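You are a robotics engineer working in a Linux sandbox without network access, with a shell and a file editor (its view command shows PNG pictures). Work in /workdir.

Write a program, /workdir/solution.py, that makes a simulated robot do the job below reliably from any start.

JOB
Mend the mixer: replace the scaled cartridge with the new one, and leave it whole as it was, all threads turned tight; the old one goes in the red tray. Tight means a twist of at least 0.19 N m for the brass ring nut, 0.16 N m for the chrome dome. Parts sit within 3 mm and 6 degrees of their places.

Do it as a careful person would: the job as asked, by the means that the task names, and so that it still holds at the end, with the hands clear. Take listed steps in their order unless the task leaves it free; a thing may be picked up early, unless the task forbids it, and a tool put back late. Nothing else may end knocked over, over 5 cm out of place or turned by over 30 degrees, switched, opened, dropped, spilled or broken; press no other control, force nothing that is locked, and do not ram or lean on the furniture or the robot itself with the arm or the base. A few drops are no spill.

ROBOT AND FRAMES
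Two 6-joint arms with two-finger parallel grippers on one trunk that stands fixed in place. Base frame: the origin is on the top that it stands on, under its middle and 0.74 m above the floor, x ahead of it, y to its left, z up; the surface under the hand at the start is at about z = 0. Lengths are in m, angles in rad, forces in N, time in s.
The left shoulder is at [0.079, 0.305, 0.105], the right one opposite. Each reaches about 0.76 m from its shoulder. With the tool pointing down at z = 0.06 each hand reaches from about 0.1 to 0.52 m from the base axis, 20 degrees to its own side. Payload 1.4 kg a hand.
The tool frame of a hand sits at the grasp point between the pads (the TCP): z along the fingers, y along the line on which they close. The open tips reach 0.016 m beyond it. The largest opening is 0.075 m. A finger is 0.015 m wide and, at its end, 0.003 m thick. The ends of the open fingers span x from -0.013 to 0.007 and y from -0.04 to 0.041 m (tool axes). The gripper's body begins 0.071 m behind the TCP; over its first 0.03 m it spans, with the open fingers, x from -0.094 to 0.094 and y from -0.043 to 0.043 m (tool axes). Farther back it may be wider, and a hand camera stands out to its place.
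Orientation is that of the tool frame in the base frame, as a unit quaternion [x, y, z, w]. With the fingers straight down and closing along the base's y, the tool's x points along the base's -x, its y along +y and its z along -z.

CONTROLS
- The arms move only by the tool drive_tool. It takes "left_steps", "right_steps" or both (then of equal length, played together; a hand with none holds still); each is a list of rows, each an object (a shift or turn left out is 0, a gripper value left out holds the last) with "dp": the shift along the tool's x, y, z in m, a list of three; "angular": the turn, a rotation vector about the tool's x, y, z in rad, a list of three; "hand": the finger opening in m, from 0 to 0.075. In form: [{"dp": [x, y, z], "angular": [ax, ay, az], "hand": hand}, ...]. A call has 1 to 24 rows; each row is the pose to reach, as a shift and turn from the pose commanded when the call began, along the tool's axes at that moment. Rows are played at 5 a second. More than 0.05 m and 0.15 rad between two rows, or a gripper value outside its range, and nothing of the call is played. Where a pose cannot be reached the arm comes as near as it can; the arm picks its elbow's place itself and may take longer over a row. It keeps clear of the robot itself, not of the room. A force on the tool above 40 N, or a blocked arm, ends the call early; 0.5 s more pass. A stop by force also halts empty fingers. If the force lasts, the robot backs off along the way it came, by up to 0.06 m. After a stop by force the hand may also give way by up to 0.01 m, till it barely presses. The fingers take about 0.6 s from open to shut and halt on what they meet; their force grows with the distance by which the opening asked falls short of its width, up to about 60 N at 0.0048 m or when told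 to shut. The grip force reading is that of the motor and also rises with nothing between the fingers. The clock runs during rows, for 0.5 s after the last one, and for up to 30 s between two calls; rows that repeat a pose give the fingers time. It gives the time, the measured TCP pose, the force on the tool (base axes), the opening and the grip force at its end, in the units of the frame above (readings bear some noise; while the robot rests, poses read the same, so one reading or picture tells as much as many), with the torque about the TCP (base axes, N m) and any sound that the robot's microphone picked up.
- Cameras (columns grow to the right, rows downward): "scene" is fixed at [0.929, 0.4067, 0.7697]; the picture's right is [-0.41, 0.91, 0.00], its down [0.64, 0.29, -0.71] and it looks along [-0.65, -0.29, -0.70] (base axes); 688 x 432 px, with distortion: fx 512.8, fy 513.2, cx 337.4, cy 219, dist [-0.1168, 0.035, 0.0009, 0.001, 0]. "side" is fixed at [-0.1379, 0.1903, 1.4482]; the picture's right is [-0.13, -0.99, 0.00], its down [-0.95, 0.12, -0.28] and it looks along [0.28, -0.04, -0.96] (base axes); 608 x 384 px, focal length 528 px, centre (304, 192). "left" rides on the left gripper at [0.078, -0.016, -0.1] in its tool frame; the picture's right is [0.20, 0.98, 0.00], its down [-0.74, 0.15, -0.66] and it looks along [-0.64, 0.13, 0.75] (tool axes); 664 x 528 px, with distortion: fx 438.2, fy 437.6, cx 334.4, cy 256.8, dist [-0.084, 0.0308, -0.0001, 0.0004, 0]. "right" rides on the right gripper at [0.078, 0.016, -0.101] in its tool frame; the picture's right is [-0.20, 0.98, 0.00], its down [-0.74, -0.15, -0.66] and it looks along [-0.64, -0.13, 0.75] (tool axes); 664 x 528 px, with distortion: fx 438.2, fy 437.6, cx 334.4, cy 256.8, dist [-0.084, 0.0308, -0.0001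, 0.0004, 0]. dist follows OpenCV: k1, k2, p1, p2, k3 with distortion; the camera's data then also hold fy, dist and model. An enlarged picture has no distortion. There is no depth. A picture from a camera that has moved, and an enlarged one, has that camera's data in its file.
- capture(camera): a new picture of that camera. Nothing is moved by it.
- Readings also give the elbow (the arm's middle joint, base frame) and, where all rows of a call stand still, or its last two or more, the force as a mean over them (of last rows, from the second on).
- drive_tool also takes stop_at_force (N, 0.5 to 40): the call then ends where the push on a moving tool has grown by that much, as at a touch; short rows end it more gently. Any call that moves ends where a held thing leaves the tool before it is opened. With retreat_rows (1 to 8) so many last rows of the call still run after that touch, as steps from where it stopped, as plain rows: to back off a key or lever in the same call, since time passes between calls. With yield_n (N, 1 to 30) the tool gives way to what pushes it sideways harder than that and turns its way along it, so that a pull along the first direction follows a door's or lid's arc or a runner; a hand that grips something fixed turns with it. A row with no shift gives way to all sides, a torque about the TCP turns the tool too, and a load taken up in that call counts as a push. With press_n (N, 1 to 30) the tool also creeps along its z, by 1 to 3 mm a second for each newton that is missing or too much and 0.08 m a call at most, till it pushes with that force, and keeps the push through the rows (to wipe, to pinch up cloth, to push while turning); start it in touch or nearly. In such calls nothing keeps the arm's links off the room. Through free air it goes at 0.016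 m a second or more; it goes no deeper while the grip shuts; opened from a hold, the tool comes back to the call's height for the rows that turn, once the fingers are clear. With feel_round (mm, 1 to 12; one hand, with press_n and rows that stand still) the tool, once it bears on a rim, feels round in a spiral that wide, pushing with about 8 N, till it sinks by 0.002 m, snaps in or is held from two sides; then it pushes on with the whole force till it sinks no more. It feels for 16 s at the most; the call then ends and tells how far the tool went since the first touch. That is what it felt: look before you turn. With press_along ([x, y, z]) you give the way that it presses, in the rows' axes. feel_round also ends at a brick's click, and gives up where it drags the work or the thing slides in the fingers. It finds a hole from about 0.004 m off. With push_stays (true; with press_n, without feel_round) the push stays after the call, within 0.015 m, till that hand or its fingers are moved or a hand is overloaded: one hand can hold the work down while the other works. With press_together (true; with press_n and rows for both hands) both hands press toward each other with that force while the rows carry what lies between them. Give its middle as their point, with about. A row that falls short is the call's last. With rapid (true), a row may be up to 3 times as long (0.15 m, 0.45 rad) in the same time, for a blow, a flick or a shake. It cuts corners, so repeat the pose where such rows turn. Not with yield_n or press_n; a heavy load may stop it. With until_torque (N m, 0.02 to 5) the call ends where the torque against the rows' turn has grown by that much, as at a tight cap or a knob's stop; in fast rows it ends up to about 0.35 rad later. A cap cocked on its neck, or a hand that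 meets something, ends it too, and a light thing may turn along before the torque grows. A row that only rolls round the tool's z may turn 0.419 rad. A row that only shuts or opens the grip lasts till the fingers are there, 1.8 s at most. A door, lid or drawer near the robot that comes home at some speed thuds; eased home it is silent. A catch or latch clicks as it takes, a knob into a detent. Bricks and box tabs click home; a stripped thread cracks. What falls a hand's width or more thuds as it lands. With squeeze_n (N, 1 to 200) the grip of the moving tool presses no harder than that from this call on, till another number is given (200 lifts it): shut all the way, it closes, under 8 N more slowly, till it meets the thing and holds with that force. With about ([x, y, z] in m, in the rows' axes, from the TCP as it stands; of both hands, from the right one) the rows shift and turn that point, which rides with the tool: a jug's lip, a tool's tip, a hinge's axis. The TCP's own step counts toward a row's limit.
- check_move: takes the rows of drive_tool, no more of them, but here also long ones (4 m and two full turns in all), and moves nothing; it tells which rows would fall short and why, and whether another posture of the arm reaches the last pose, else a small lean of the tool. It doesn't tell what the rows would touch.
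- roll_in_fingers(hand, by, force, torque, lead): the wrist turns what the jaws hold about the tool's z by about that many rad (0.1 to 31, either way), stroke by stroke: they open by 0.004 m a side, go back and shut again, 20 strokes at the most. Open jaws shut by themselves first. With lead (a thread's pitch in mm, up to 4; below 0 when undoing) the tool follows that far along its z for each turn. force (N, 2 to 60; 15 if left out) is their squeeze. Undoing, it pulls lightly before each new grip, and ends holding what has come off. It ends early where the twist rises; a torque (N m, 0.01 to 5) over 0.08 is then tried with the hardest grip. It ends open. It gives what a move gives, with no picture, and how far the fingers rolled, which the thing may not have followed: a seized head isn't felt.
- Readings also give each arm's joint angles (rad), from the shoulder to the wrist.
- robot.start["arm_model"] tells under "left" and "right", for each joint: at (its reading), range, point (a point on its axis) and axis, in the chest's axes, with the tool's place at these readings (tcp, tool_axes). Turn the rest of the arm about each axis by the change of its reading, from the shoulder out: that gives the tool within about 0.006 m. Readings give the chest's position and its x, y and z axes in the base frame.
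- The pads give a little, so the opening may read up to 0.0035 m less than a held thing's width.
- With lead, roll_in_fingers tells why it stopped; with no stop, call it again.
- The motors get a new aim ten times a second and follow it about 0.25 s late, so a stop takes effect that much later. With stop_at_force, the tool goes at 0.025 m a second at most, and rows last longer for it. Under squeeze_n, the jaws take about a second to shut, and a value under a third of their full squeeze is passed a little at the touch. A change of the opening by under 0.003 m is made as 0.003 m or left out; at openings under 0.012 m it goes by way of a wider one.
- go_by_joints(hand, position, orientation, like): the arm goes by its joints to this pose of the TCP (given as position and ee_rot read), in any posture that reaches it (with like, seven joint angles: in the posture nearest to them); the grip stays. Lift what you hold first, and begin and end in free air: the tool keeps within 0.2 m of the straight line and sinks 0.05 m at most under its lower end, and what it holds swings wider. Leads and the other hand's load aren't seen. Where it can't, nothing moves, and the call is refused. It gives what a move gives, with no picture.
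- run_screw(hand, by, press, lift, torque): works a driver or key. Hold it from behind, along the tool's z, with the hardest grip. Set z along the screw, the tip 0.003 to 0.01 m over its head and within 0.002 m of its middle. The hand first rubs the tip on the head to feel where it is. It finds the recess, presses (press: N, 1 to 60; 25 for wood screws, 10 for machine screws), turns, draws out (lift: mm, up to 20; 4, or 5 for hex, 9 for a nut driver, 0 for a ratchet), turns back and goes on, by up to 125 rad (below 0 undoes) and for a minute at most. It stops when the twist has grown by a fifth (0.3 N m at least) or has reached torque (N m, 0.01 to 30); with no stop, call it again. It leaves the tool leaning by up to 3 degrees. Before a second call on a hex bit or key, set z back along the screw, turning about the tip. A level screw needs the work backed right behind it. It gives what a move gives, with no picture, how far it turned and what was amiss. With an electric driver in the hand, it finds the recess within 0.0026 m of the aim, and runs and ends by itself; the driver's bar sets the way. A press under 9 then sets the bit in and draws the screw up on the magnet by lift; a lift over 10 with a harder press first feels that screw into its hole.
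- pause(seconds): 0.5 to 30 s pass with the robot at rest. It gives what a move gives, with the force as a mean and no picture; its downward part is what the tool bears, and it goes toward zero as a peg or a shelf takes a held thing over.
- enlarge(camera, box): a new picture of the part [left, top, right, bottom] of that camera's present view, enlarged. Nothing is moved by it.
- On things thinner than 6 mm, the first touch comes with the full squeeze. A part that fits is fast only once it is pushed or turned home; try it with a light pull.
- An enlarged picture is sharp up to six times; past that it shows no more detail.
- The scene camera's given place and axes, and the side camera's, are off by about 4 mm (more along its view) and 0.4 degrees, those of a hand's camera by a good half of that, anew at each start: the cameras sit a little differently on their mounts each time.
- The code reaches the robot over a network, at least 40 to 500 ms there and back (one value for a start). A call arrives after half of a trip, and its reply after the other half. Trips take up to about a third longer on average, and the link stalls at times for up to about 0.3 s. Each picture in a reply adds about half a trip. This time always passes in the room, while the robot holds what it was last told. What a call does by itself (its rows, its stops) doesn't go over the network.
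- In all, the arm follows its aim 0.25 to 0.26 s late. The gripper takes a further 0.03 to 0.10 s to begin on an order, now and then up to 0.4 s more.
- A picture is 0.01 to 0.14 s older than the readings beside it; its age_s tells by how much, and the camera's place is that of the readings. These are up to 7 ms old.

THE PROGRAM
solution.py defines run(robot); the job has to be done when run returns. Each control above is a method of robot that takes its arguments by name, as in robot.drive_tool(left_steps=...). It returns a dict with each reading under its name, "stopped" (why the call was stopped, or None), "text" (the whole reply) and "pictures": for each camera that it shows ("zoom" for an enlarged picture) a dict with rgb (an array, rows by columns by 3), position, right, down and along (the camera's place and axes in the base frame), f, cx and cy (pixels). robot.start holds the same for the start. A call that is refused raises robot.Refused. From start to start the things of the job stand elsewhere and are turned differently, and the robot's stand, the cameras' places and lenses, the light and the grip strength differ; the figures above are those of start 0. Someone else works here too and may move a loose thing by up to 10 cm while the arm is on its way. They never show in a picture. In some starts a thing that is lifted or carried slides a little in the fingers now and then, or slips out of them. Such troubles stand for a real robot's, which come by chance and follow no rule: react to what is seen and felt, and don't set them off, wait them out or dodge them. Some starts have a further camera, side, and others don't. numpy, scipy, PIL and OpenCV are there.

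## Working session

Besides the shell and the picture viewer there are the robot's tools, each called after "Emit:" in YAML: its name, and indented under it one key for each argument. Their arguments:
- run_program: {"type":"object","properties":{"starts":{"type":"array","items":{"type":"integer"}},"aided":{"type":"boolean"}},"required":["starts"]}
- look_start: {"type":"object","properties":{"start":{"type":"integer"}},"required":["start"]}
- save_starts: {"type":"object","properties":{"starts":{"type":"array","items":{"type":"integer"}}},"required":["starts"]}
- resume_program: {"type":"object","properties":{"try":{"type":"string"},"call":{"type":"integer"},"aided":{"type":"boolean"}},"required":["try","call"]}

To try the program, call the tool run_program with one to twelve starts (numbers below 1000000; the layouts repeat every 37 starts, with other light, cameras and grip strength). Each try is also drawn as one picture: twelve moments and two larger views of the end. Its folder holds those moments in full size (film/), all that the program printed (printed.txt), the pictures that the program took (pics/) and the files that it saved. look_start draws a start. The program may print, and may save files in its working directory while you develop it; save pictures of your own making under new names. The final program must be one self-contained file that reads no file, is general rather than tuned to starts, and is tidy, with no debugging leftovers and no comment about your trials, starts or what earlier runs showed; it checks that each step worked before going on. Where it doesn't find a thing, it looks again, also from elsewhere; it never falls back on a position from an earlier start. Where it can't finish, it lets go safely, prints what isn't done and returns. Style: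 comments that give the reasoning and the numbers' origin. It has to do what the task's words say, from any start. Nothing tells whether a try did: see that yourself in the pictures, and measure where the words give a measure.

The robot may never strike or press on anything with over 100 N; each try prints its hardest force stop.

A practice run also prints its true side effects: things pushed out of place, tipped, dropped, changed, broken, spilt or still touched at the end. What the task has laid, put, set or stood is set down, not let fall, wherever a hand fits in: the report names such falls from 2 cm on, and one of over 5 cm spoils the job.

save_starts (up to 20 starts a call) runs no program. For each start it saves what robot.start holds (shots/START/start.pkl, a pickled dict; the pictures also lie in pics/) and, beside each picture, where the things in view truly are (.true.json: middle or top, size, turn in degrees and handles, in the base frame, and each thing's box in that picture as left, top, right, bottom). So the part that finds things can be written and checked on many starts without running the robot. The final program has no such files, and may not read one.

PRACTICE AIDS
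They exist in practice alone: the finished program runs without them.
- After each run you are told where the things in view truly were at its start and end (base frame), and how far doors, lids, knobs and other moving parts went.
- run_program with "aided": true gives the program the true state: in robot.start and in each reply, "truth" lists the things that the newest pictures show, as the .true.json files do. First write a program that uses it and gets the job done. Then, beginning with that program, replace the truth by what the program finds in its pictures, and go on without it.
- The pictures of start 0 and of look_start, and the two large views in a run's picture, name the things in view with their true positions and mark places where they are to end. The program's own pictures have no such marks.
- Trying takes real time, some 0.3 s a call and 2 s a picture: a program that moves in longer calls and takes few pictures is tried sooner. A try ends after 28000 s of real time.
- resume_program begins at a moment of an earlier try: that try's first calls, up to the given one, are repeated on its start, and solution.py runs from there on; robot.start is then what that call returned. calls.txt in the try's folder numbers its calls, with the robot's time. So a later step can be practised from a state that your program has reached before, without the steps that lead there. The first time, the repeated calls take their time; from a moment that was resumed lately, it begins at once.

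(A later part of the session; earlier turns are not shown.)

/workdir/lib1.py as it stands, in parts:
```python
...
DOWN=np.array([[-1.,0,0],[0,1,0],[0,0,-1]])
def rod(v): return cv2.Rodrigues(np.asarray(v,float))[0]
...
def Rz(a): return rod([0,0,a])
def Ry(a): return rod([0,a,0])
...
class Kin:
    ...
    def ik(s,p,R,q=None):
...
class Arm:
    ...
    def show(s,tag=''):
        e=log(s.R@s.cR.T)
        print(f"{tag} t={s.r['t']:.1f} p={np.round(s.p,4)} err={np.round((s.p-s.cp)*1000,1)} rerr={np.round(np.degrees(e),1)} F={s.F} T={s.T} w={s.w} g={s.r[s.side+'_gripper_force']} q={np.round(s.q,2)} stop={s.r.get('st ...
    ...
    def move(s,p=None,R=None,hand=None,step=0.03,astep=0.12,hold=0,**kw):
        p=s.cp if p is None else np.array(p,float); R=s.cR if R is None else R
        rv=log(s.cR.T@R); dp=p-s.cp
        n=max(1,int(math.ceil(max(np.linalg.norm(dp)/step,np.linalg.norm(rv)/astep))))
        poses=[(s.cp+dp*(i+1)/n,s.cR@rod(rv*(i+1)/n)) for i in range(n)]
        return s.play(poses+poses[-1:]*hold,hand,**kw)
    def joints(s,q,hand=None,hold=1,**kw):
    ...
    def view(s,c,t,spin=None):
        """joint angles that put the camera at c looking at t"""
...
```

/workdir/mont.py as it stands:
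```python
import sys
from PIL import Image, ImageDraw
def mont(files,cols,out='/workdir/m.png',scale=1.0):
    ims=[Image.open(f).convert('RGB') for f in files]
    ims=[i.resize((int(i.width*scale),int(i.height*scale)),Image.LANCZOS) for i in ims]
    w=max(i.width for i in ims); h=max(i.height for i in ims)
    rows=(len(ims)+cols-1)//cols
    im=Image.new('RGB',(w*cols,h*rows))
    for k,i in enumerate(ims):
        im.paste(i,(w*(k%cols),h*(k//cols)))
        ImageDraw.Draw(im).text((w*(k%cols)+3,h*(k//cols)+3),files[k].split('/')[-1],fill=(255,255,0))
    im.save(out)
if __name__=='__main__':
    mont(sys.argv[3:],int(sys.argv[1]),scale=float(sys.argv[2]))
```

Emit:
run_program:
  starts: [12]

```text
start 12: the program ran to its end; ended at 52 s after 30 calls; force stops 0; side effects: none; picture: runs/005_start12/film.png
truly, at the start (base frame, m): new cartridge middle [0.228, 0.402, 0.047], turned -3.0 degrees; chrome dome middle [0.335, 0.195, 0.126], turned -180.0 degrees; tap lever middle [0.299, 0.195, 0.152], turned -180.0 degrees; scrap top [0.36, 0.345, 0.014], turned -90.0 degrees; red tray middle [0.36, 0.345, 0.023], turned -90.0 degrees; basin mixer middle [0.317, 0.195, 0.064], turned -180.0 degrees; tap board middle [0.32, 0.12, 0.005], turned -90.0 degrees; basin mixer leaflet middle [0.574, -0.143, 0.133], turned -87.0 degrees; yellow t-shirt middle [0.49, 0.532, 0.022], its own corners (two of the hem, then the upper outer ends) [[0.513, 0.481, 0.003], [0.484, 0.536, 0.002], [0.552, 0.564, 0.001], [0.375, 0.488, 0.002]], the middle of its top edge [0.455, 0.577, 0.002], 22% lying open
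truly, at the end (base frame, m): new cartridge middle [0.228, 0.402, 0.047], turned -3.0 degrees; chrome dome middle [0.335, 0.195, 0.126], turned -180.0 degrees; tap lever middle [0.299, 0.195, 0.152], turned -180.0 degrees; scaled cartridge middle [0.335, 0.194, 0.113], turned 180.0 degrees; scrap top [0.36, 0.345, 0.014], turned -90.0 degrees; tap board middle [0.32, 0.12, 0.005], turned -90.0 degrees; basin mixer middle [0.317, 0.195, 0.064], turned -180.0 degrees; red tray middle [0.36, 0.345, 0.023], turned -90.0 degrees; basin mixer leaflet middle [0.574, -0.143, 0.133], turned -87.0 degrees; yellow t-shirt middle [0.49, 0.532, 0.022], its own corners (two of the hem, then the upper outer ends) [[0.513, 0.481, 0.003], [0.484, 0.536, 0.002], [0.552, 0.564, 0.001], [0.375, 0.488, 0.002]], the middle of its top edge [0.455, 0.577, 0.002], 22% lying open
l t=1.5 p=[0.3984 0.2986 0.1519] err=[-0.3  0.4  0.2] rerr=[-0.  -0.1  0. ] F=[-3.8 -0.9 -3. ] T=[-0.02 -0.06  0.02] w=0.0751 g=0.0 q=[0.   0.44 1.17 1.52 1.57 0.  ] stop=None []
l t=3.6 p=[0.3991 0.298  0.2713] err=[ 0.4 -0.2 -0.4] rerr=[-0.   0.1 -0.3] F=[ 1.3 -1.2  1.2] T=[ 0.01 -0.01  0.  ] w=0.0751 g=0.0 q=[0.01 0.   1.29 1.25 1.57 0.  ] stop=None []
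l t=8.3 p=[0.3369 0.1894 0.2709] err=[ 0.5  0.2 -0.1] rerr=[ 0.2 -0.1 -0.3] F=[ 1.1 -0.6  0.7] T=[ 0.03 -0.03 -0.06] w=0.0751 g=0.0 q=[-0.11 -0.15  1.66  1.42  0.88  1.69] stop=None []
l t=10.6 p=[0.338  0.2587 0.2366] err=[-0.2 -0.4 -0.9] rerr=[ 0.1  0.2 -0.1] F=[-0.1 -0.1 -2.2] T=[ 0.01 -0.03  0.02] w=0.0751 g=0.0 q=[-0.46 -0.25  2.02  1.25  0.63  1.75] stop=None []
l t=13.6 p=[0.3112 0.1133 0.2353] err=[-1.1 -0.2 -0.6] rerr=[-0.1  0.1 -0.1] F=[ 0.5 -0.6 -1.3] T=[-0.02  0.04 -0.02] w=0.0751 g=0.1 q=[ 0.35 -0.18  1.7   1.29  1.26  1.89] stop=None []
l t=16.3 p=[0.2572 0.2068 0.2445] err=[ 0.1  0.2 -0.4] rerr=[0.2 0.3 0. ] F=[-0.2 -0.1  0.9] T=[-0.03  0.03 -0.02] w=0.0751 g=0.2 q=[-0.36 -0.85  2.35  1.01  0.68  1.73] stop=None []
l t=18.9 p=[0.2679 0.1452 0.2232] err=[-0.2  0.3  0.5] rerr=[-0.1 -0.  -0.1] F=[-0.3 -0.5 -0.8] T=[0.01 0.04 0.  ] w=0.0751 g=0.1 q=[ 0.25 -0.56  2.07  1.07  1.22  1.7 ] stop=None []
l t=28.8 p=[0.291  0.287  0.2252] err=[-0.1 -0.1 -0.1] rerr=[-0.2  0.1  0.1] F=[-0.1  0.   0.4] T=[-0.02 -0.04  0.  ] w=0.0751 g=0.0 q=[ 0.65 -0.62  2.14  1.19  2.17 -1.72] stop=None []
l t=41.5 p=[0.2559 0.3594 0.2306] err=[ 0.2  0.4 -0.7] rerr=[0.2 0.2 0.1] F=[ 0.8 -1.8 -0.3] T=[ 0.05  0.01 -0.02] w=0.0751 g=0.1 q=[-0.96 -0.75  2.15  1.32  0.99  1.91] stop=None []
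r t=44.0 p=[ 0.3199 -0.2685  0.1595] err=[ 1.2 -0.8 -1.4] rerr=[ 0.1 -0.   0.1] F=[ 3.6 -0.2  1.7] T=[ 0.04 -0.02  0.01] w=0.0751 g=0.1 q=[0.1  0.13 1.55 1.46 1.57 0.1 ] stop=None []
r t=49.1 p=[0.289  0.0462 0.14  ] err=[-0.3 -0.3 -0.1] rerr=[-0.   0.1 -0.1] F=[-1.  -4.5 -2.5] T=[ 0.03 -0.07 -0.02] w=0.0751 g=0.0 q=[ 1.22  0.19  1.72  0.69  1.99 -0.79] stop=None []
r t=51.6 p=[0.3262 0.0718 0.1154] err=[ 0.7 -0.6  0.5] rerr=[-0.1  0.2 -0.1] F=[0.7 2.1 0.5] T=[-0.02 -0.03 -0.02] w=0.0751 g=0.1 q=[ 1.06  0.17  1.89  0.32  1.66 -0.96] stop=None []
```

```bash
cd /workdir; ls runs/005_start12/ runs/005_start12/pics | tr '\n' ' '; python3 mont.py 3 0.9 $(ls runs/005_start12/pics/*_left.png | tail -n +2 | head -6)
```

```text
runs/005_start12/: calls.txt data.pkl film film.png pics printed.txt solution.py  runs/005_start12/pics: 000_left.json 000_left.png 000_right.json 000_right.png 000_scene.json 000_scene.png 000_side.json 000_side.png 001_zoom.json 001_zoom.png 002_zoom.json 002_zoom.png 007_left.json 007_left.png 009_left.json 009_left.png 012_left.json 012_left.png 014_left.json 014_left.png 017_left.json 017_left.png 021_left.json 021_left.png 027_left.json 027_left.png 028_left.json 028_left.png 029_zoom.json 029_zoom.png 033_right.json 033_right.png 034_zoom.json 034_zoom.png 036_right.json 036_right.png 037_zoom.json 037_zoom.png 
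```

View /workdir/m.png

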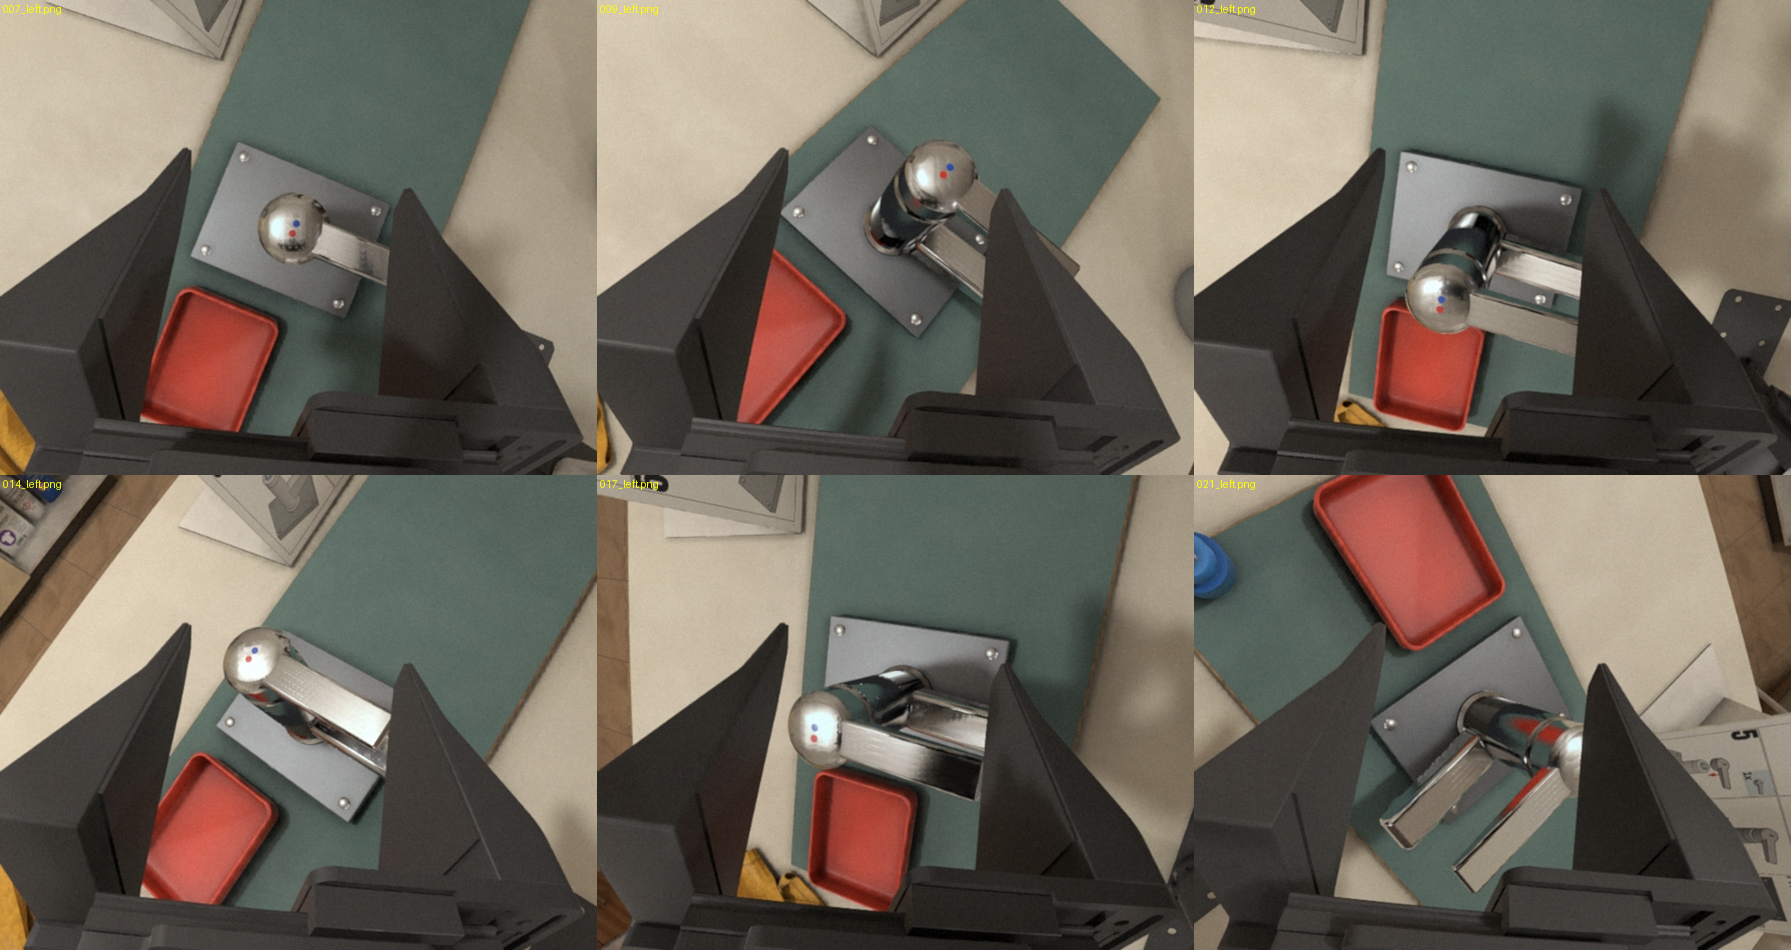

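```bash
cd /workdir; python3 mont.py 3 0.9 runs/005_start12/pics/{001_zoom,002_zoom,029_zoom,033_right,036_right,037_zoom}.png
```

```text
(no output)
```

View /workdir/m.png

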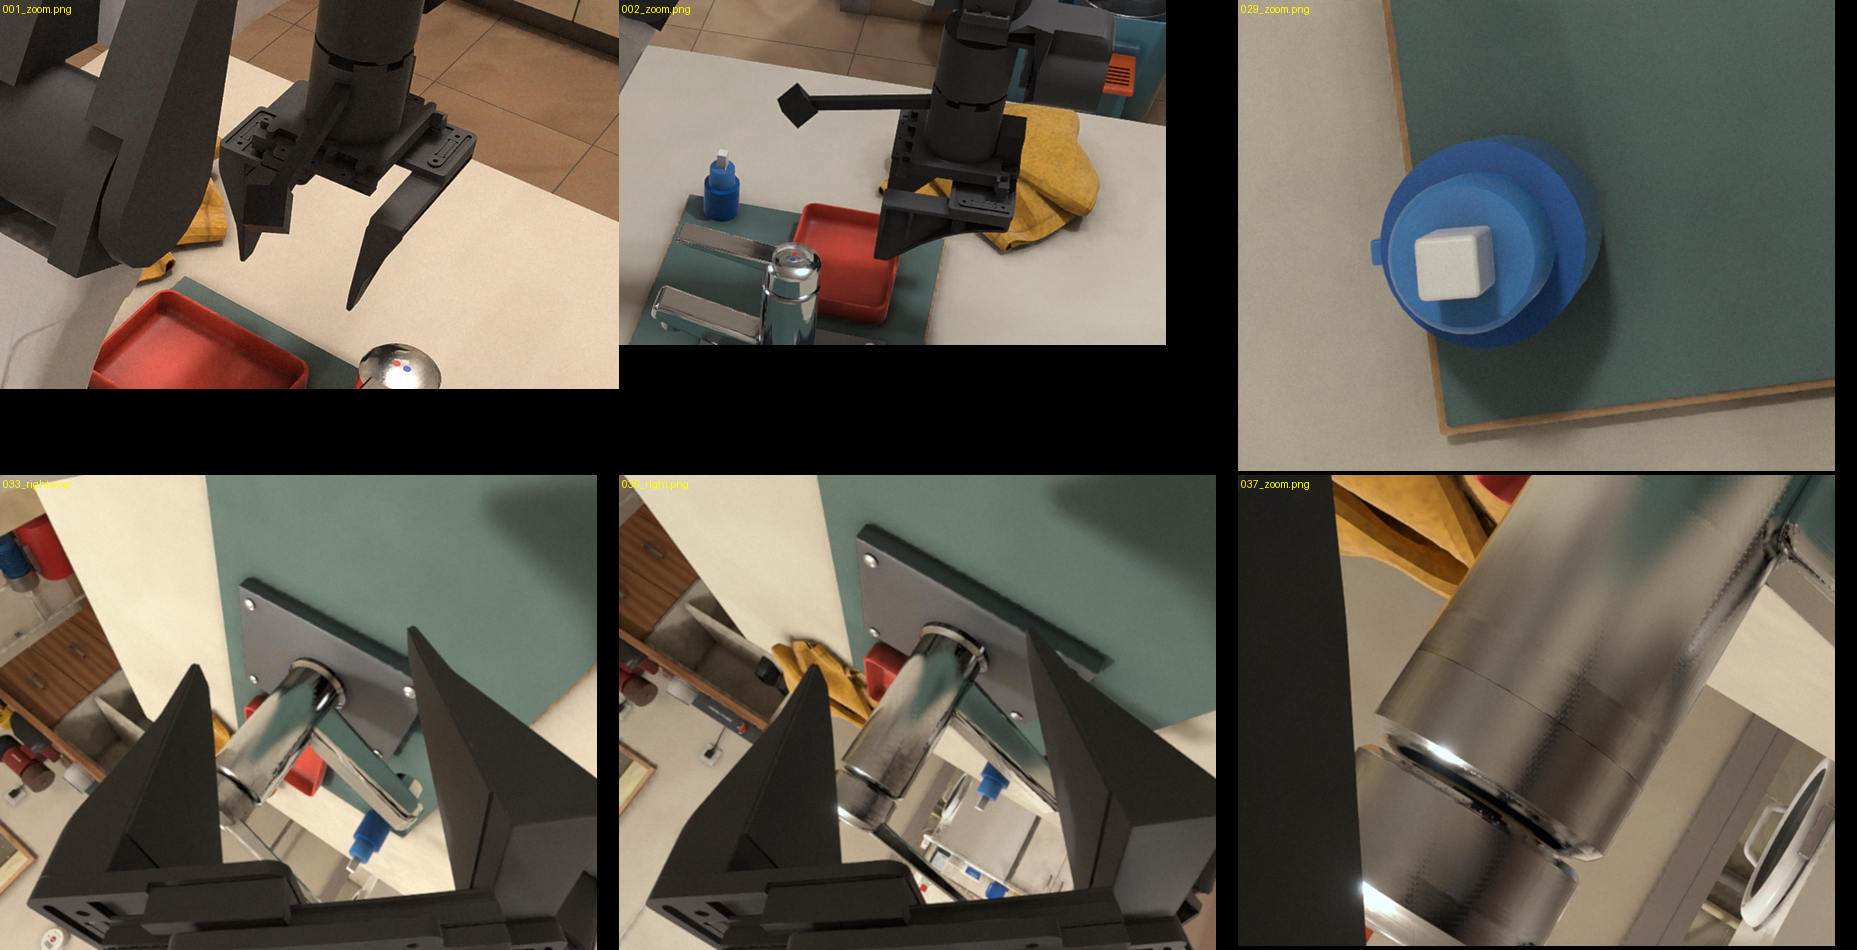

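```bash
cd /workdir; cat > ana1.py <<'E'
from lib1 import *
from scipy.optimize import least_squares
D=pickle.load(open('runs/005_start12/data.pkl','rb'))
def project(pic,C,Rc,P):
    d=(np.atleast_2d(P)-C)@Rc; x=d[:,0]/d[:,2]; y=d[:,1]/d[:,2]
    k=pic.get('dist',[0,0,0,0,0]); r2=x*x+y*y; s=1+k[0]*r2+k[1]*r2*r2
    xd=x*s+2*k[2]*x*y+k[3]*(r2+2*x*x); yd=y*s+k[2]*(r2+2*y*y)+2*k[3]*x*y
    return np.c_[pic['cx']+pic['f']*xd,pic['cy']+pic.get('fy',pic['f'])*yd]
# hand-picked, montage coordinates
off=[(0,0),(597,0),(1194,0),(0,475),(597,475),(1194,475)]
# s++ : x+,y+ ; names sx,sy
obs=[{'s+-':(244,156),'s--':(376,212),'s++':(206,250),'s-+':(339,303),'b':(296,224),'r':(292,233),'c+-':(238,142),'c--':(389,205),'c++':(191,257),'c-+':(346,318)},
{'s+-':(872,140),'s--':(980,239),'s++':(798,212),'s-+':(916,320),'b':(950,167),'r':(943,175),'c+-':(872,126),'c++':(781,212),'c-+':(919,338)},
{'s+-':(1410,167),'s--':(1565,200),'s++':(1399,267),'s-+':(1540,299),'b':(1441,299),'r':(1440,309),'c+-':(1400,151),'c--':(1581,188),'c++':(1387,275)},
{'s++':(230,722),'s-+':(344,803),'b':(255,651),'r':(249,659),'c++':(216,725),'c-+':(349,822)},
{'s+-':(840,630),'s--':(992,654),'b':(814,727),'r':(814,738),'c+-':(831,617),'c--':(1009,642)},
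{'s++':(1517,632),'s-+':(1391,723),'c++':(1520,617),'c-+':(1370,724)}]
M=np.array([0.335,0.195,0])
def model(g,n):
    if n[0]=='s': return M+[g[0]*(1 if n[1]=='+' else -1),g[1]*(1 if n[2]=='+' else -1),g[2]]
    if n[0]=='c': return M+[g[3]*(1 if n[1]=='+' else -1),0.06*(1 if n[2]=='+' else -1),g[4]]
    return M+[g[5],g[6]*(1 if n=='r' else -1),0.168]
def res(x):
    g=x[:7]; out=[]
    for i,o in enumerate(obs):
        pic=D[i]['pic']; Rc=np.array([pic['right'],pic['down'],pic['along']]).T; e=x[7+6*i:13+6*i]
        for n,uv in o.items():
            out+=list(project(pic,np.array(pic['position'])+e[:3],rod(e[3:])@Rc,model(g,n))[0]-((np.array(uv)-off[i])/0.9))
        out+=list(e[:3]/0.03)+list(e[3:]/0.2)
    return out
x0=np.r_[0.07,0.05,0.023,0.08,0.022,0,0.003,np.zeros(36)]
r=least_squares(res,x0)
print(r.x[:7],np.sqrt(np.mean(r.fun**2)))
for i in range(6):
    e=r.x[7+6*i:13+6*i]; print(D[i]['q'],'dC mm',np.round(e[:3]*1000,1),'rot deg',np.round(np.degrees(e[3:]),2),'tool',np.round(np.degrees(D[i]['R'].T@e[3:]),2))
print({k:v for k,v in D[0]['pic'].items() if k!='rgb'}); print({k:v for k,v in D[8]['pic'].items() if k!='rgb'}, D[8]['pic']['rgb'].shape); print({k:v for k,v in D[7]['pic'].items() if k!='rgb'})
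E
python3 ana1.py
```

```text
[0.0694 0.0491 0.032  0.0808 0.031  0.001  0.0033] 0.5303771406053914
[-0.106 -0.15   1.66   1.417  0.883  1.689] dC mm [ 6.6  6.  14.7] rot deg [-1.33  2.34  1.69] tool [-0.79  0.61 -3.01]
[-0.457 -0.251  2.018  1.248  0.632  1.747] dC mm [ 5.5 13.3  9.9] rot deg [-2.8   2.24  1.65] tool [-0.67  1.22 -3.7 ]
[ 0.347 -0.18   1.695  1.292  1.264  1.888] dC mm [ 4.5 -0.4 10.5] rot deg [0.21 2.02 1.86] tool [-1.19 -0.54 -2.43]
[-0.361 -0.852  2.349  1.014  0.675  1.726] dC mm [-1.3  6.  10.7] rot deg [-2.1   1.13  1.21] tool [ 0.27  0.6  -2.59]
[ 0.251 -0.557  2.072  1.072  1.218  1.703] dC mm [-0.1  3.3  9.8] rot deg [-1.    1.32  1.86] tool [-0.2   0.09 -2.48]
[ 0.649 -0.625  2.142  1.19   2.166 -1.723] dC mm [-7.3 -0.3  7.4] rot deg [-0.   -0.17  1.7 ] tool [ 0.84  0.69 -1.32]
{'position': array([0.334 , 0.1938, 0.3999]), 'right': array([-0.9376, -0.3478, -0.0042]), 'down': array([-0.3478,  0.9376,  0.0025]), 'along': array([ 0.0031,  0.0038, -1.    ]), 'f': 438.2, 'cx': 334.4, 'cy': 256.8, 'fy': 437.6, 'dist': array([-0.084 ,  0.0308, -0.0001,  0.0004,  0.    ]), 'model': 'radial', 'age_s': 0.046}
{'position': array([0.2501, 0.3483, 0.3594]), 'right': array([-0.1617, -0.9831, -0.0854]), 'down': array([-0.9869,  0.1608,  0.0176]), 'along': array([-0.0035,  0.0871, -0.9962]), 'f': 2047.4, 'cx': 485.0, 'cy': 97.7, 'age_s': 0.032} (524, 664, 3)
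{'position': array([0.2501, 0.3483, 0.3594]), 'right': array([-0.1617, -0.9831, -0.0854]), 'down': array([-0.9868,  0.1608,  0.0176]), 'along': array([-0.0035,  0.0871, -0.9962]), 'f': 438.2, 'cx': 334.4, 'cy': 256.8, 'fy': 437.6, 'dist': array([-0.084 ,  0.0308, -0.0001,  0.0004,  0.    ]), 'model': 'radial', 'age_s': 0.033}
```

```bash
cd /workdir; cat > vis.py <<'E'
from lib1 import *
from scipy.ndimage import map_coordinates
class View:
    def __init__(s,pic,C=None,R=None):
        s.rgb=np.asarray(pic['rgb']); s.h,s.w=s.rgb.shape[:2]
        s.f=pic['f']; s.fy=pic.get('fy',pic['f']); s.cx=pic['cx']; s.cy=pic['cy']; s.k=np.array(pic.get('dist',np.zeros(5)),float)
        s.C=np.array(pic['position'],float) if C is None else C
        s.R=Rot.from_matrix(np.array([pic['right'],pic['down'],pic['along']]).T).as_matrix() if R is None else R
        s.img=cv2.GaussianBlur(s.rgb.astype(np.float32),(0,0),0.8)
    def pix(s,d):
        z=np.maximum(d[...,2],1e-3); x=d[...,0]/z; y=d[...,1]/z; k=s.k
        r2=np.minimum(x*x+y*y,2); g=1+k[0]*r2+k[1]*r2*r2
        return np.stack([s.cx+s.f*(x*g+2*k[2]*x*y+k[3]*(r2+2*x*x)),s.cy+s.fy*(y*g+k[2]*(r2+2*y*y)+2*k[3]*x*y)],-1)
    def project(s,P,C=None,R=None):
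        return s.pix((np.asarray(P,float)-(s.C if C is None else C))@(s.R if R is None else R))
    def rays(s,uv):
        K=np.array([[s.f,0,s.cx],[0,s.fy,s.cy],[0,0,1]])
        n=cv2.undistortPoints(np.asarray(uv,float).reshape(-1,1,2),K,s.k).reshape(-1,2)
        return np.c_[n,np.ones(len(n))]@s.R.T
    def on_plane(s,uv,z):
        d=s.rays(uv); return s.C+d*((z-s.C[2])/d[:,2])[:,None]
    def sample(s,uv,img=None):
        img=s.img if img is None else img
        sh=uv.shape[:-1]; m=uv.reshape(-1,2).astype(np.float32); n=len(m); pad=(-n)%512
        m=np.r_[m,np.zeros((pad,2),np.float32)].reshape(-1,512,2)
        o=cv2.remap(img,m,None,cv2.INTER_LINEAR,borderMode=cv2.BORDER_REPLICATE)
        return o.reshape((-1,)+img.shape[2:])[:n].reshape(sh+img.shape[2:])
    def inside(s,uv,m=3): return (uv[...,0]>m)&(uv[...,0]<s.w-1-m)&(uv[...,1]>m)&(uv[...,1]<s.h-1-m)
def draw(view,pts,name=None,scale=1,img=None,col=(0,255,255)):
    im=cv2.resize(view.rgb,None,fx=scale,fy=scale,interpolation=cv2.INTER_CUBIC).copy() if img is None else img
    for u,v in pts:
        if abs(u)<5000 and abs(v)<5000: cv2.circle(im,(int(((u+.5)*scale-.5)*16),int(((v+.5)*scale-.5)*16)),14,col,-1,cv2.LINE_AA,4)
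    if name: cv2.imwrite(name,im[...,::-1])
    return im
E
python3 - <<'E'
import sys; sys.path.insert(0,'/workdir')
from PIL import Image
a=Image.open('/workdir/runs/005_start12/pics/012_left.png').crop((190,130,490,400)).resize((900,810),Image.BICUBIC)
b=Image.open('/workdir/runs/005_start12/pics/034_zoom.png')
im=Image.new('RGB',(900+664,810)); im.paste(a,(0,0)); im.paste(b,(900,0)); im.save('/workdir/m.png')
E
```

```text
(no output)
```

View /workdir/m.png

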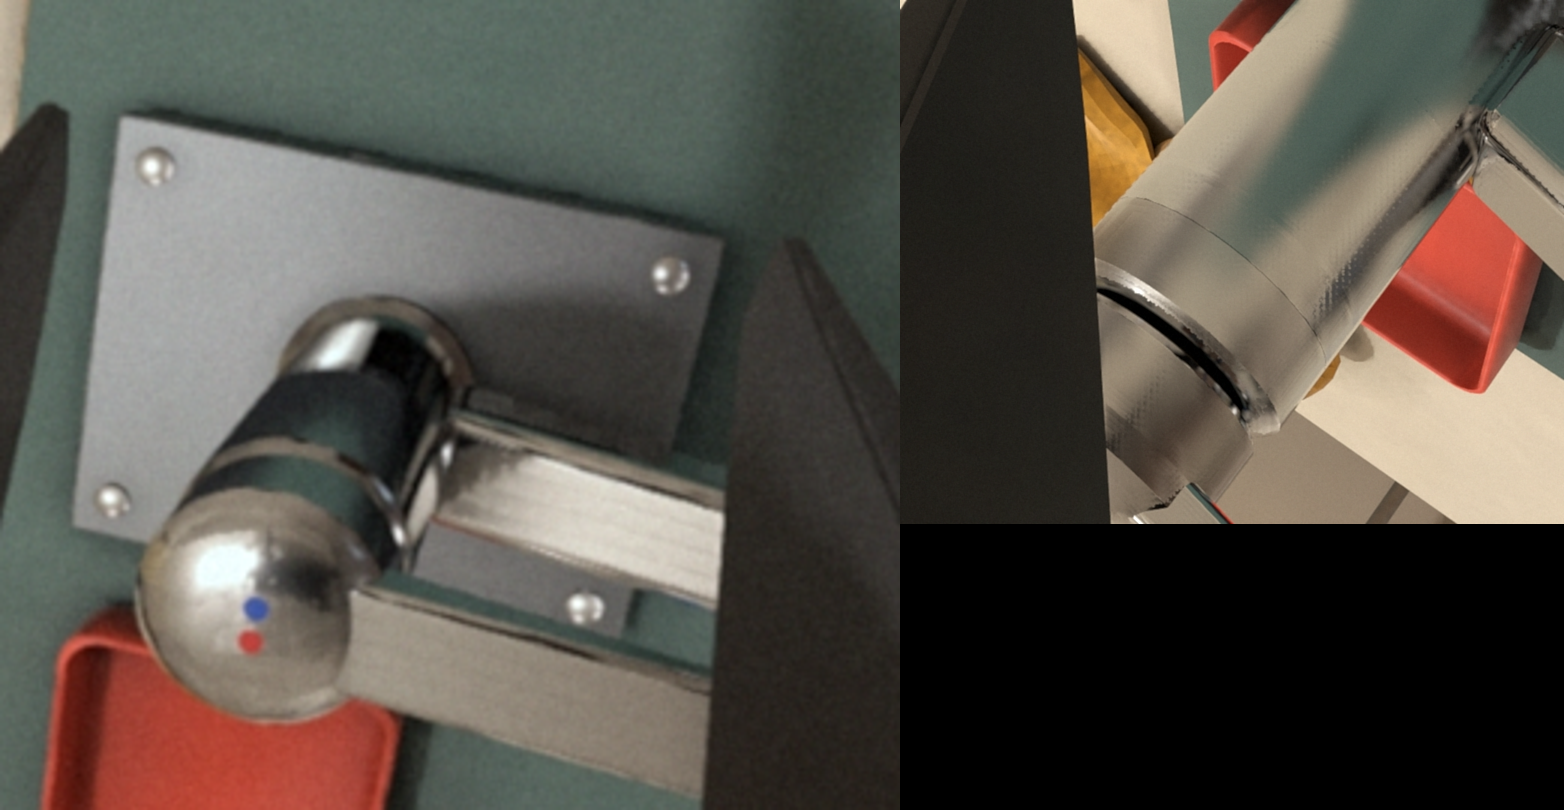

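```bash
cd /workdir; cat > e3.py <<'E'
def run(robot):
    L=Arm(robot,'left')
    M=np.array([t for t in robot.start['truth'] if t['name']=='chrome dome'][0]['centre']); M[2]=0.02
    data=[]
    def shot(A):
        pic=robot.capture(camera=A.side)['pictures'][A.side]
        data.append(dict(side=A.side,q=A.q,p=A.p,R=A.R,pic=pic,F=A.F,w=A.w))
    L.move(L.cp+[0,0,0.015])
    L.move(L.cp+[0,0,0.12],Ry(-0.6)@DOWN,hold=2)
    rng=np.random.default_rng(1)
    qs=[]
    while len(qs)<22:
        c=M+[rng.uniform(-0.16,0.06),rng.uniform(-0.16,0.16),rng.uniform(0.26,0.36)]
        t=M+(M-c)*[0.5,0.5,0]*rng.uniform(0,1)+rng.uniform(-0.02,0.02,3)
        b=[]
        for x in L.view(c,t):
            Rc=x[4]@L.camR; d=Rc.T@(M-c)
            if x[3][2]>0.205 and abs(d[0]/d[2])<0.15 and d[1]/d[2]<0.02: b.append(x)
        if b: qs.append(b[rng.integers(len(b))][2])
    qs.sort(key=lambda q:q[5])
    for q in qs:
        L.joints(q,hold=2); shot(L)
    # upright beside the mixer
    P=M+[-0.0,-0.11,0]; 
    L.joints(L.K.ik(np.r_[P[:2],0.24],Ry(-0.5)@Rz(-1.5)@DOWN)[0])
    for yaw,dx,dy,z in [(1.2,0,0,0.14),(0.8,-0.03,0,0.14),(0.8,-0.03,0.01,0.10),(1.2,0,0.02,0.12),(0.4,-0.05,0.02,0.14)]:
        if yaw==1.2 and dx==0 and dy==0: L.joints(L.K.ik(np.r_[P[:2],0.24],Ry(-0.5)@Rz(yaw)@DOWN)[0])
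        L.move(np.r_[P[:2]+[dx,dy],z],Rz(yaw)@DOWN,hold=2); L.show(); shot(L)
    for w in [0.06,0.045,0.03,0.015,0.0]:
        L.move(hand=w,hold=4); L.show(); shot(L)
    pickle.dump(data,open('data.pkl','wb'))
E
cat lib1.py e3.py > solution.py
```

```text
(no output)
```

Emit:
run_program:
  starts: [12,13,14]
  aided: true

```text
start 12: the program ran to its end; ended at 100 s after 70 calls; force stops 1, the hardest at 49 N; side effects: none; picture: runs/006_start12/film.png
truly, at the start (base frame, m): new cartridge middle [0.228, 0.402, 0.047], turned -3.0 degrees; chrome dome middle [0.335, 0.195, 0.126], turned -180.0 degrees; tap lever middle [0.299, 0.195, 0.152], turned -180.0 degrees; scrap top [0.36, 0.345, 0.014], turned -90.0 degrees; red tray middle [0.36, 0.345, 0.023], turned -90.0 degrees; basin mixer middle [0.317, 0.195, 0.064], turned -180.0 degrees; tap board middle [0.32, 0.12, 0.005], turned -90.0 degrees; basin mixer leaflet middle [0.574, -0.143, 0.133], turned -87.0 degrees; yellow t-shirt middle [0.49, 0.532, 0.022], its own corners (two of the hem, then the upper outer ends) [[0.513, 0.481, 0.003], [0.484, 0.536, 0.002], [0.552, 0.564, 0.001], [0.375, 0.488, 0.002]], the middle of its top edge [0.455, 0.577, 0.002], 22% lying open
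truly, at the end (base frame, m): new cartridge middle [0.228, 0.402, 0.047], turned -3.0 degrees; chrome dome middle [0.335, 0.195, 0.126], turned 180.0 degrees; tap lever middle [0.299, 0.195, 0.152], turned 180.0 degrees; scrap top [0.36, 0.345, 0.014], turned -90.0 degrees; tap board middle [0.32, 0.12, 0.005], turned -90.0 degrees; basin mixer middle [0.317, 0.195, 0.064], turned 180.0 degrees; basin mixer leaflet middle [0.574, -0.143, 0.133], turned -87.0 degrees; red tray middle [0.36, 0.345, 0.023], turned -90.0 degrees
 t=79.2 p=[0.3365 0.0855 0.1411] err=[1.5 0.5 1.1] rerr=[-0.2 -0.4  0.2] F=[-0.9  0.   0.6] T=[ 0.03 -0.04 -0.01] w=0.0751 g=0.0 q=[0.54 0.26 1.47 1.41 1.57 1.74] stop=None []
 t=81.4 p=[0.3054 0.0847 0.1398] err=[ 0.4 -0.3 -0.2] rerr=[0.2 0.3 0.2] F=[ 2.6 -1.2  0.7] T=[-0.02  0.04  0.  ] w=0.0751 g=0.1 q=[0.59 0.23 1.51 1.41 1.57 1.39] stop=None []
 t=83.6 p=[0.3062 0.09   0.1169] err=[0. 0. 0.] rerr=[0. 0. 0.] F=[-1.4  0.8  5.3] T=[ 0.58  0.   -0.14] w=0.0747 g=0.1 q=[0.57 0.18 1.66 1.26 1.57 1.38] stop=stopped in row 4 (left hand): the force on the tool passed its limit at 49 N (the readings are from after the stop); the commanded pose is now the measured one []
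 t=85.9 p=[0.3335 0.1049 0.1194] err=[-1.5 -0.1 -0.6] rerr=[ 0.2  0.5 -0.4] F=[-2.3  0.9 -1.5] T=[-0.03  0.    0.  ] w=0.0751 g=0.2 q=[0.49 0.22 1.6  1.33 1.57 1.68] stop=None []
 t=88.7 p=[0.2838 0.1051 0.1395] err=[-1.2  0.1 -0.5] rerr=[0.4 0.8 0.2] F=[ 0.2 -0.4 -0.4] T=[-0.03  0.02 -0.01] w=0.0751 g=0.0 q=[0.59 0.19 1.56 1.41 1.57 0.99] stop=None []
 t=90.9 p=[0.2837 0.1053 0.14  ] err=[-1.3  0.3  0. ] rerr=[0.3 0.8 0.2] F=[ 0.2  1.3 -0.8] T=[0.02 0.01 0.  ] w=0.0599 g=0.0 q=[0.59 0.19 1.56 1.41 1.57 0.99] stop=None []
 t=93.2 p=[0.2837 0.1053 0.14  ] err=[-1.3  0.3  0. ] rerr=[ 0.3  0.8 -0.1] F=[-1.9  1.7 -1.7] T=[-0.01 -0.03 -0.01] w=0.0451 g=0.1 q=[0.59 0.19 1.56 1.41 1.57 0.99] stop=None []
 t=95.5 p=[0.2837 0.1053 0.14  ] err=[-1.3  0.3  0. ] rerr=[ 0.3  0.8 -0.1] F=[-1.   0.7 -0.5] T=[-0.01 -0.03  0.  ] w=0.03 g=0.1 q=[0.59 0.19 1.56 1.41 1.57 0.99] stop=None []
 t=97.7 p=[0.2837 0.1053 0.14  ] err=[-1.3  0.3  0. ] rerr=[ 0.3  0.8 -0.1] F=[-0.1  0.1 -0.3] T=[ 0.01 -0.02  0.  ] w=0.0152 g=0.0 q=[0.59 0.19 1.56 1.41 1.57 0.99] stop=None []
 t=100.0 p=[0.2837 0.1053 0.14  ] err=[-1.3  0.3  0. ] rerr=[ 0.3  0.8 -0.1] F=[0.1 0.5 0.4] T=[-0.02 -0.02  0.01] w=0.0 g=43.1 q=[0.59 0.19 1.56 1.41 1.57 0.99] stop=None []

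start 13: the program ran to its end; ended at 90 s after 70 calls; force stops 0; side effects: none; picture: runs/006_start13/film.png
truly, at the start (base frame, m): new cartridge middle [0.237, 0.396, 0.047], turned 41.0 degrees; chrome dome middle [0.335, 0.195, 0.126], turned -180.0 degrees; tap lever middle [0.299, 0.195, 0.152], turned -180.0 degrees; scrap top [0.36, 0.345, 0.014], turned -90.0 degrees; red tray middle [0.36, 0.345, 0.023], turned -90.0 degrees; basin mixer middle [0.317, 0.195, 0.064], turned -180.0 degrees; basin mixer leaflet middle [0.593, -0.21, 0.133], turned -94.0 degrees; tap board middle [0.32, 0.12, 0.005], turned -90.0 degrees; yellow t-shirt middle [0.49, 0.532, 0.022], its own corners (two of the hem, then the upper outer ends) [[0.513, 0.481, 0.003], [0.484, 0.536, 0.002], [0.552, 0.564, 0.001], [0.375, 0.488, 0.002]], the middle of its top edge [0.455, 0.577, 0.002], 22% lying open
truly, at the end (base frame, m): new cartridge middle [0.237, 0.396, 0.047], turned 41.0 degrees; chrome dome middle [0.335, 0.195, 0.126], turned 180.0 degrees; tap lever middle [0.299, 0.195, 0.152], turned 180.0 degrees; scrap top [0.36, 0.345, 0.014], turned -90.0 degrees; tap board middle [0.32, 0.12, 0.005], turned -90.0 degrees; basin mixer middle [0.317, 0.195, 0.064], turned 180.0 degrees; basin mixer leaflet middle [0.593, -0.21, 0.133], turned -94.0 degrees; red tray middle [0.36, 0.345, 0.023], turned -90.0 degrees
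 t=72.3 p=[0.3371 0.0846 0.1413] err=[ 2.1 -0.4  1.3] rerr=[ 0.  -0.4  0.2] F=[-1.3  0.4  0.3] T=[0.06 0.   0.  ] w=0.0751 g=0.0 q=[0.54 0.26 1.47 1.41 1.58 1.74] stop=None []
 t=74.2 p=[0.3061 0.0857 0.1405] err=[1.1 0.7 0.5] rerr=[-0.   0.   0.2] F=[ 2.2 -1.   1.1] T=[0.03 0.02 0.03] w=0.0751 g=0.1 q=[0.58 0.23 1.51 1.4  1.57 1.39] stop=None []
 t=75.7 p=[0.3055 0.0936 0.1091] err=[ 0.5 -1.4  9.1] rerr=[-0.4 -0.9 -0. ] F=[-1.  -8.3 27. ] T=[ 3.07 -0.29 -0.16] w=0.0741 g=0.1 q=[0.56 0.2  1.67 1.26 1.57 1.36] stop=None []
 t=77.7 p=[0.3371 0.1051 0.1197] err=[ 2.1  0.1 -0.3] rerr=[-0.6 -0.3 -0.1] F=[ 1.2 -0.6 -0.2] T=[-0.1  0.   0. ] w=0.0751 g=0.1 q=[0.48 0.22 1.61 1.31 1.56 1.68] stop=None []
 t=80.2 p=[0.2854 0.1054 0.14  ] err=[0.4 0.4 0. ] rerr=[-0.   0.   0.2] F=[-0.3  0.2 -0.7] T=[-0.05 -0.01 -0.03] w=0.0751 g=0.0 q=[0.59 0.18 1.57 1.39 1.57 0.99] stop=None []
 t=82.2 p=[0.2855 0.1054 0.14  ] err=[0.5 0.4 0. ] rerr=[ 0.  -0.1  0.3] F=[ 0.1 -0.4  0. ] T=[ 0.   -0.03 -0.06] w=0.0598 g=0.0 q=[0.59 0.18 1.57 1.39 1.57 0.99] stop=None []
 t=84.1 p=[0.2855 0.1054 0.14  ] err=[0.5 0.4 0. ] rerr=[ 0.  -0.1  0.3] F=[-0.7  0.6  0.7] T=[-0.01  0.03  0.  ] w=0.0449 g=0.0 q=[0.59 0.18 1.57 1.39 1.57 0.99] stop=None []
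 t=86.0 p=[0.2854 0.1054 0.1401] err=[0.4 0.4 0.1] rerr=[ 0.  -0.1 -0.1] F=[-0.3  1.   0.6] T=[-0.03 -0.01 -0.01] w=0.0299 g=0.0 q=[0.59 0.18 1.57 1.39 1.57 0.99] stop=None []
 t=87.9 p=[0.2855 0.1054 0.1401] err=[0.5 0.4 0.1] rerr=[ 0.  -0.1 -0.1] F=[0.4 1.3 0. ] T=[ 0.   -0.03 -0.01] w=0.015 g=0.1 q=[0.59 0.18 1.57 1.39 1.57 0.99] stop=None []
 t=89.9 p=[0.2855 0.1054 0.1401] err=[0.5 0.4 0.1] rerr=[ 0.  -0.1 -0.1] F=[ 0.4  0.9 -0.5] T=[-0.03 -0.02 -0.03] w=0.0 g=39.6 q=[0.59 0.18 1.57 1.39 1.57 0.99] stop=None []

start 14: the program ran to its end; ended at 107 s after 70 calls; force stops 0; side effects: none; picture: runs/006_start14/film.png
truly, at the start (base frame, m): new cartridge middle [0.211, 0.398, 0.047], turned 95.0 degrees; chrome dome middle [0.335, 0.195, 0.126], turned -180.0 degrees; tap lever middle [0.299, 0.195, 0.152], turned -180.0 degrees; scrap top [0.36, 0.345, 0.014], turned -90.0 degrees; red tray middle [0.36, 0.345, 0.023], turned -90.0 degrees; basin mixer middle [0.317, 0.195, 0.064], turned -180.0 degrees; basin mixer leaflet middle [0.586, -0.187, 0.133], turned -95.0 degrees; tap board middle [0.32, 0.12, 0.005], turned -90.0 degrees; yellow t-shirt middle [0.49, 0.532, 0.022], its own corners (two of the hem, then the upper outer ends) [[0.513, 0.481, 0.003], [0.484, 0.536, 0.002], [0.552, 0.564, 0.001], [0.375, 0.488, 0.002]], the middle of its top edge [0.455, 0.577, 0.002], 22% lying open
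truly, at the end (base frame, m): new cartridge middle [0.211, 0.398, 0.047], turned 95.0 degrees; chrome dome middle [0.335, 0.195, 0.126], turned 180.0 degrees; tap lever middle [0.299, 0.195, 0.152], turned 180.0 degrees; scrap top [0.36, 0.345, 0.014], turned -90.0 degrees; tap board middle [0.32, 0.12, 0.005], turned -90.0 degrees; basin mixer middle [0.317, 0.195, 0.064], turned 180.0 degrees; basin mixer leaflet middle [0.586, -0.187, 0.133], turned -95.0 degrees; red tray middle [0.36, 0.345, 0.023], turned -90.0 degrees
 t=83.9 p=[0.337 0.086 0.141] err=[2. 1. 1.] rerr=[ 0.2 -0.   0.3] F=[-1.6  0.9 -1.4] T=[-0.02 -0.03  0.03] w=0.075 g=0.1 q=[0.53 0.26 1.46 1.42 1.57 1.74] stop=None []
 t=86.3 p=[0.3069 0.0853 0.1391] err=[ 1.9  0.3 -0.9] rerr=[0.3 0.2 0.4] F=[ 1.9 -0.9  1. ] T=[0.   0.02 0.01] w=0.075 g=0.0 q=[0.58 0.24 1.5  1.41 1.57 1.39] stop=None []
 t=88.4 p=[0.3045 0.0913 0.1101] err=[-0.5 -3.7 10.1] rerr=[-0.4 -0.9  0.3] F=[-1.1 -8.5 23.5] T=[ 2.68 -0.23 -0.15] w=0.0745 g=0.1 q=[0.57 0.19 1.67 1.26 1.57 1.38] stop=None []
 t=90.8 p=[0.3343 0.1034 0.1212] err=[-0.7 -1.6  1.2] rerr=[-0.6  0.1 -0.1] F=[-2.7  0.9 -0.9] T=[-0.02 -0.02  0.  ] w=0.075 g=0.0 q=[0.49 0.22 1.6  1.32 1.56 1.68] stop=None []
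 t=93.8 p=[0.284  0.1056 0.1378] err=[-1.   0.6 -2.2] rerr=[-0.2 -0.   0.3] F=[ 4.4 -1.7  2.1] T=[0.02 0.01 0.03] w=0.075 g=0.1 q=[0.59 0.18 1.58 1.38 1.57 0.99] stop=None []
 t=96.2 p=[0.284  0.1057 0.1377] err=[-1.   0.7 -2.3] rerr=[-0.1  0.1  0.3] F=[0.4 0.2 0.5] T=[-0.02  0.01  0.01] w=0.0599 g=0.1 q=[0.59 0.18 1.58 1.38 1.57 0.99] stop=None []
 t=98.7 p=[0.284  0.1058 0.1378] err=[-1.   0.8 -2.2] rerr=[-0.1  0.1 -0.1] F=[-0.6  0.7 -0.5] T=[0.01 0.04 0.02] w=0.0451 g=0.1 q=[0.59 0.18 1.58 1.38 1.57 0.99] stop=None []
 t=101.2 p=[0.284  0.1058 0.1378] err=[-1.   0.8 -2.2] rerr=[-0.1  0.1 -0.1] F=[ 0.3 -0.6  0.1] T=[-0.01 -0.01 -0.02] w=0.03 g=0.1 q=[0.59 0.18 1.58 1.38 1.57 0.99] stop=None []
 t=103.6 p=[0.2841 0.1059 0.1379] err=[-0.9  0.9 -2.1] rerr=[-0.2 -0.  -0.1] F=[ 0.  -0.1  1.1] T=[ 0.02 -0.01 -0.02] w=0.0151 g=0.0 q=[0.59 0.18 1.58 1.38 1.57 0.99] stop=None []
 t=106.1 p=[0.2842 0.1059 0.1379] err=[-0.8  0.9 -2.1] rerr=[-0.2 -0.  -0.1] F=[0.5 0.5 0. ] T=[ 0.    0.   -0.02] w=0.0 g=42.8 q=[0.59 0.18 1.58 1.38 1.57 0.99] stop=None []
```

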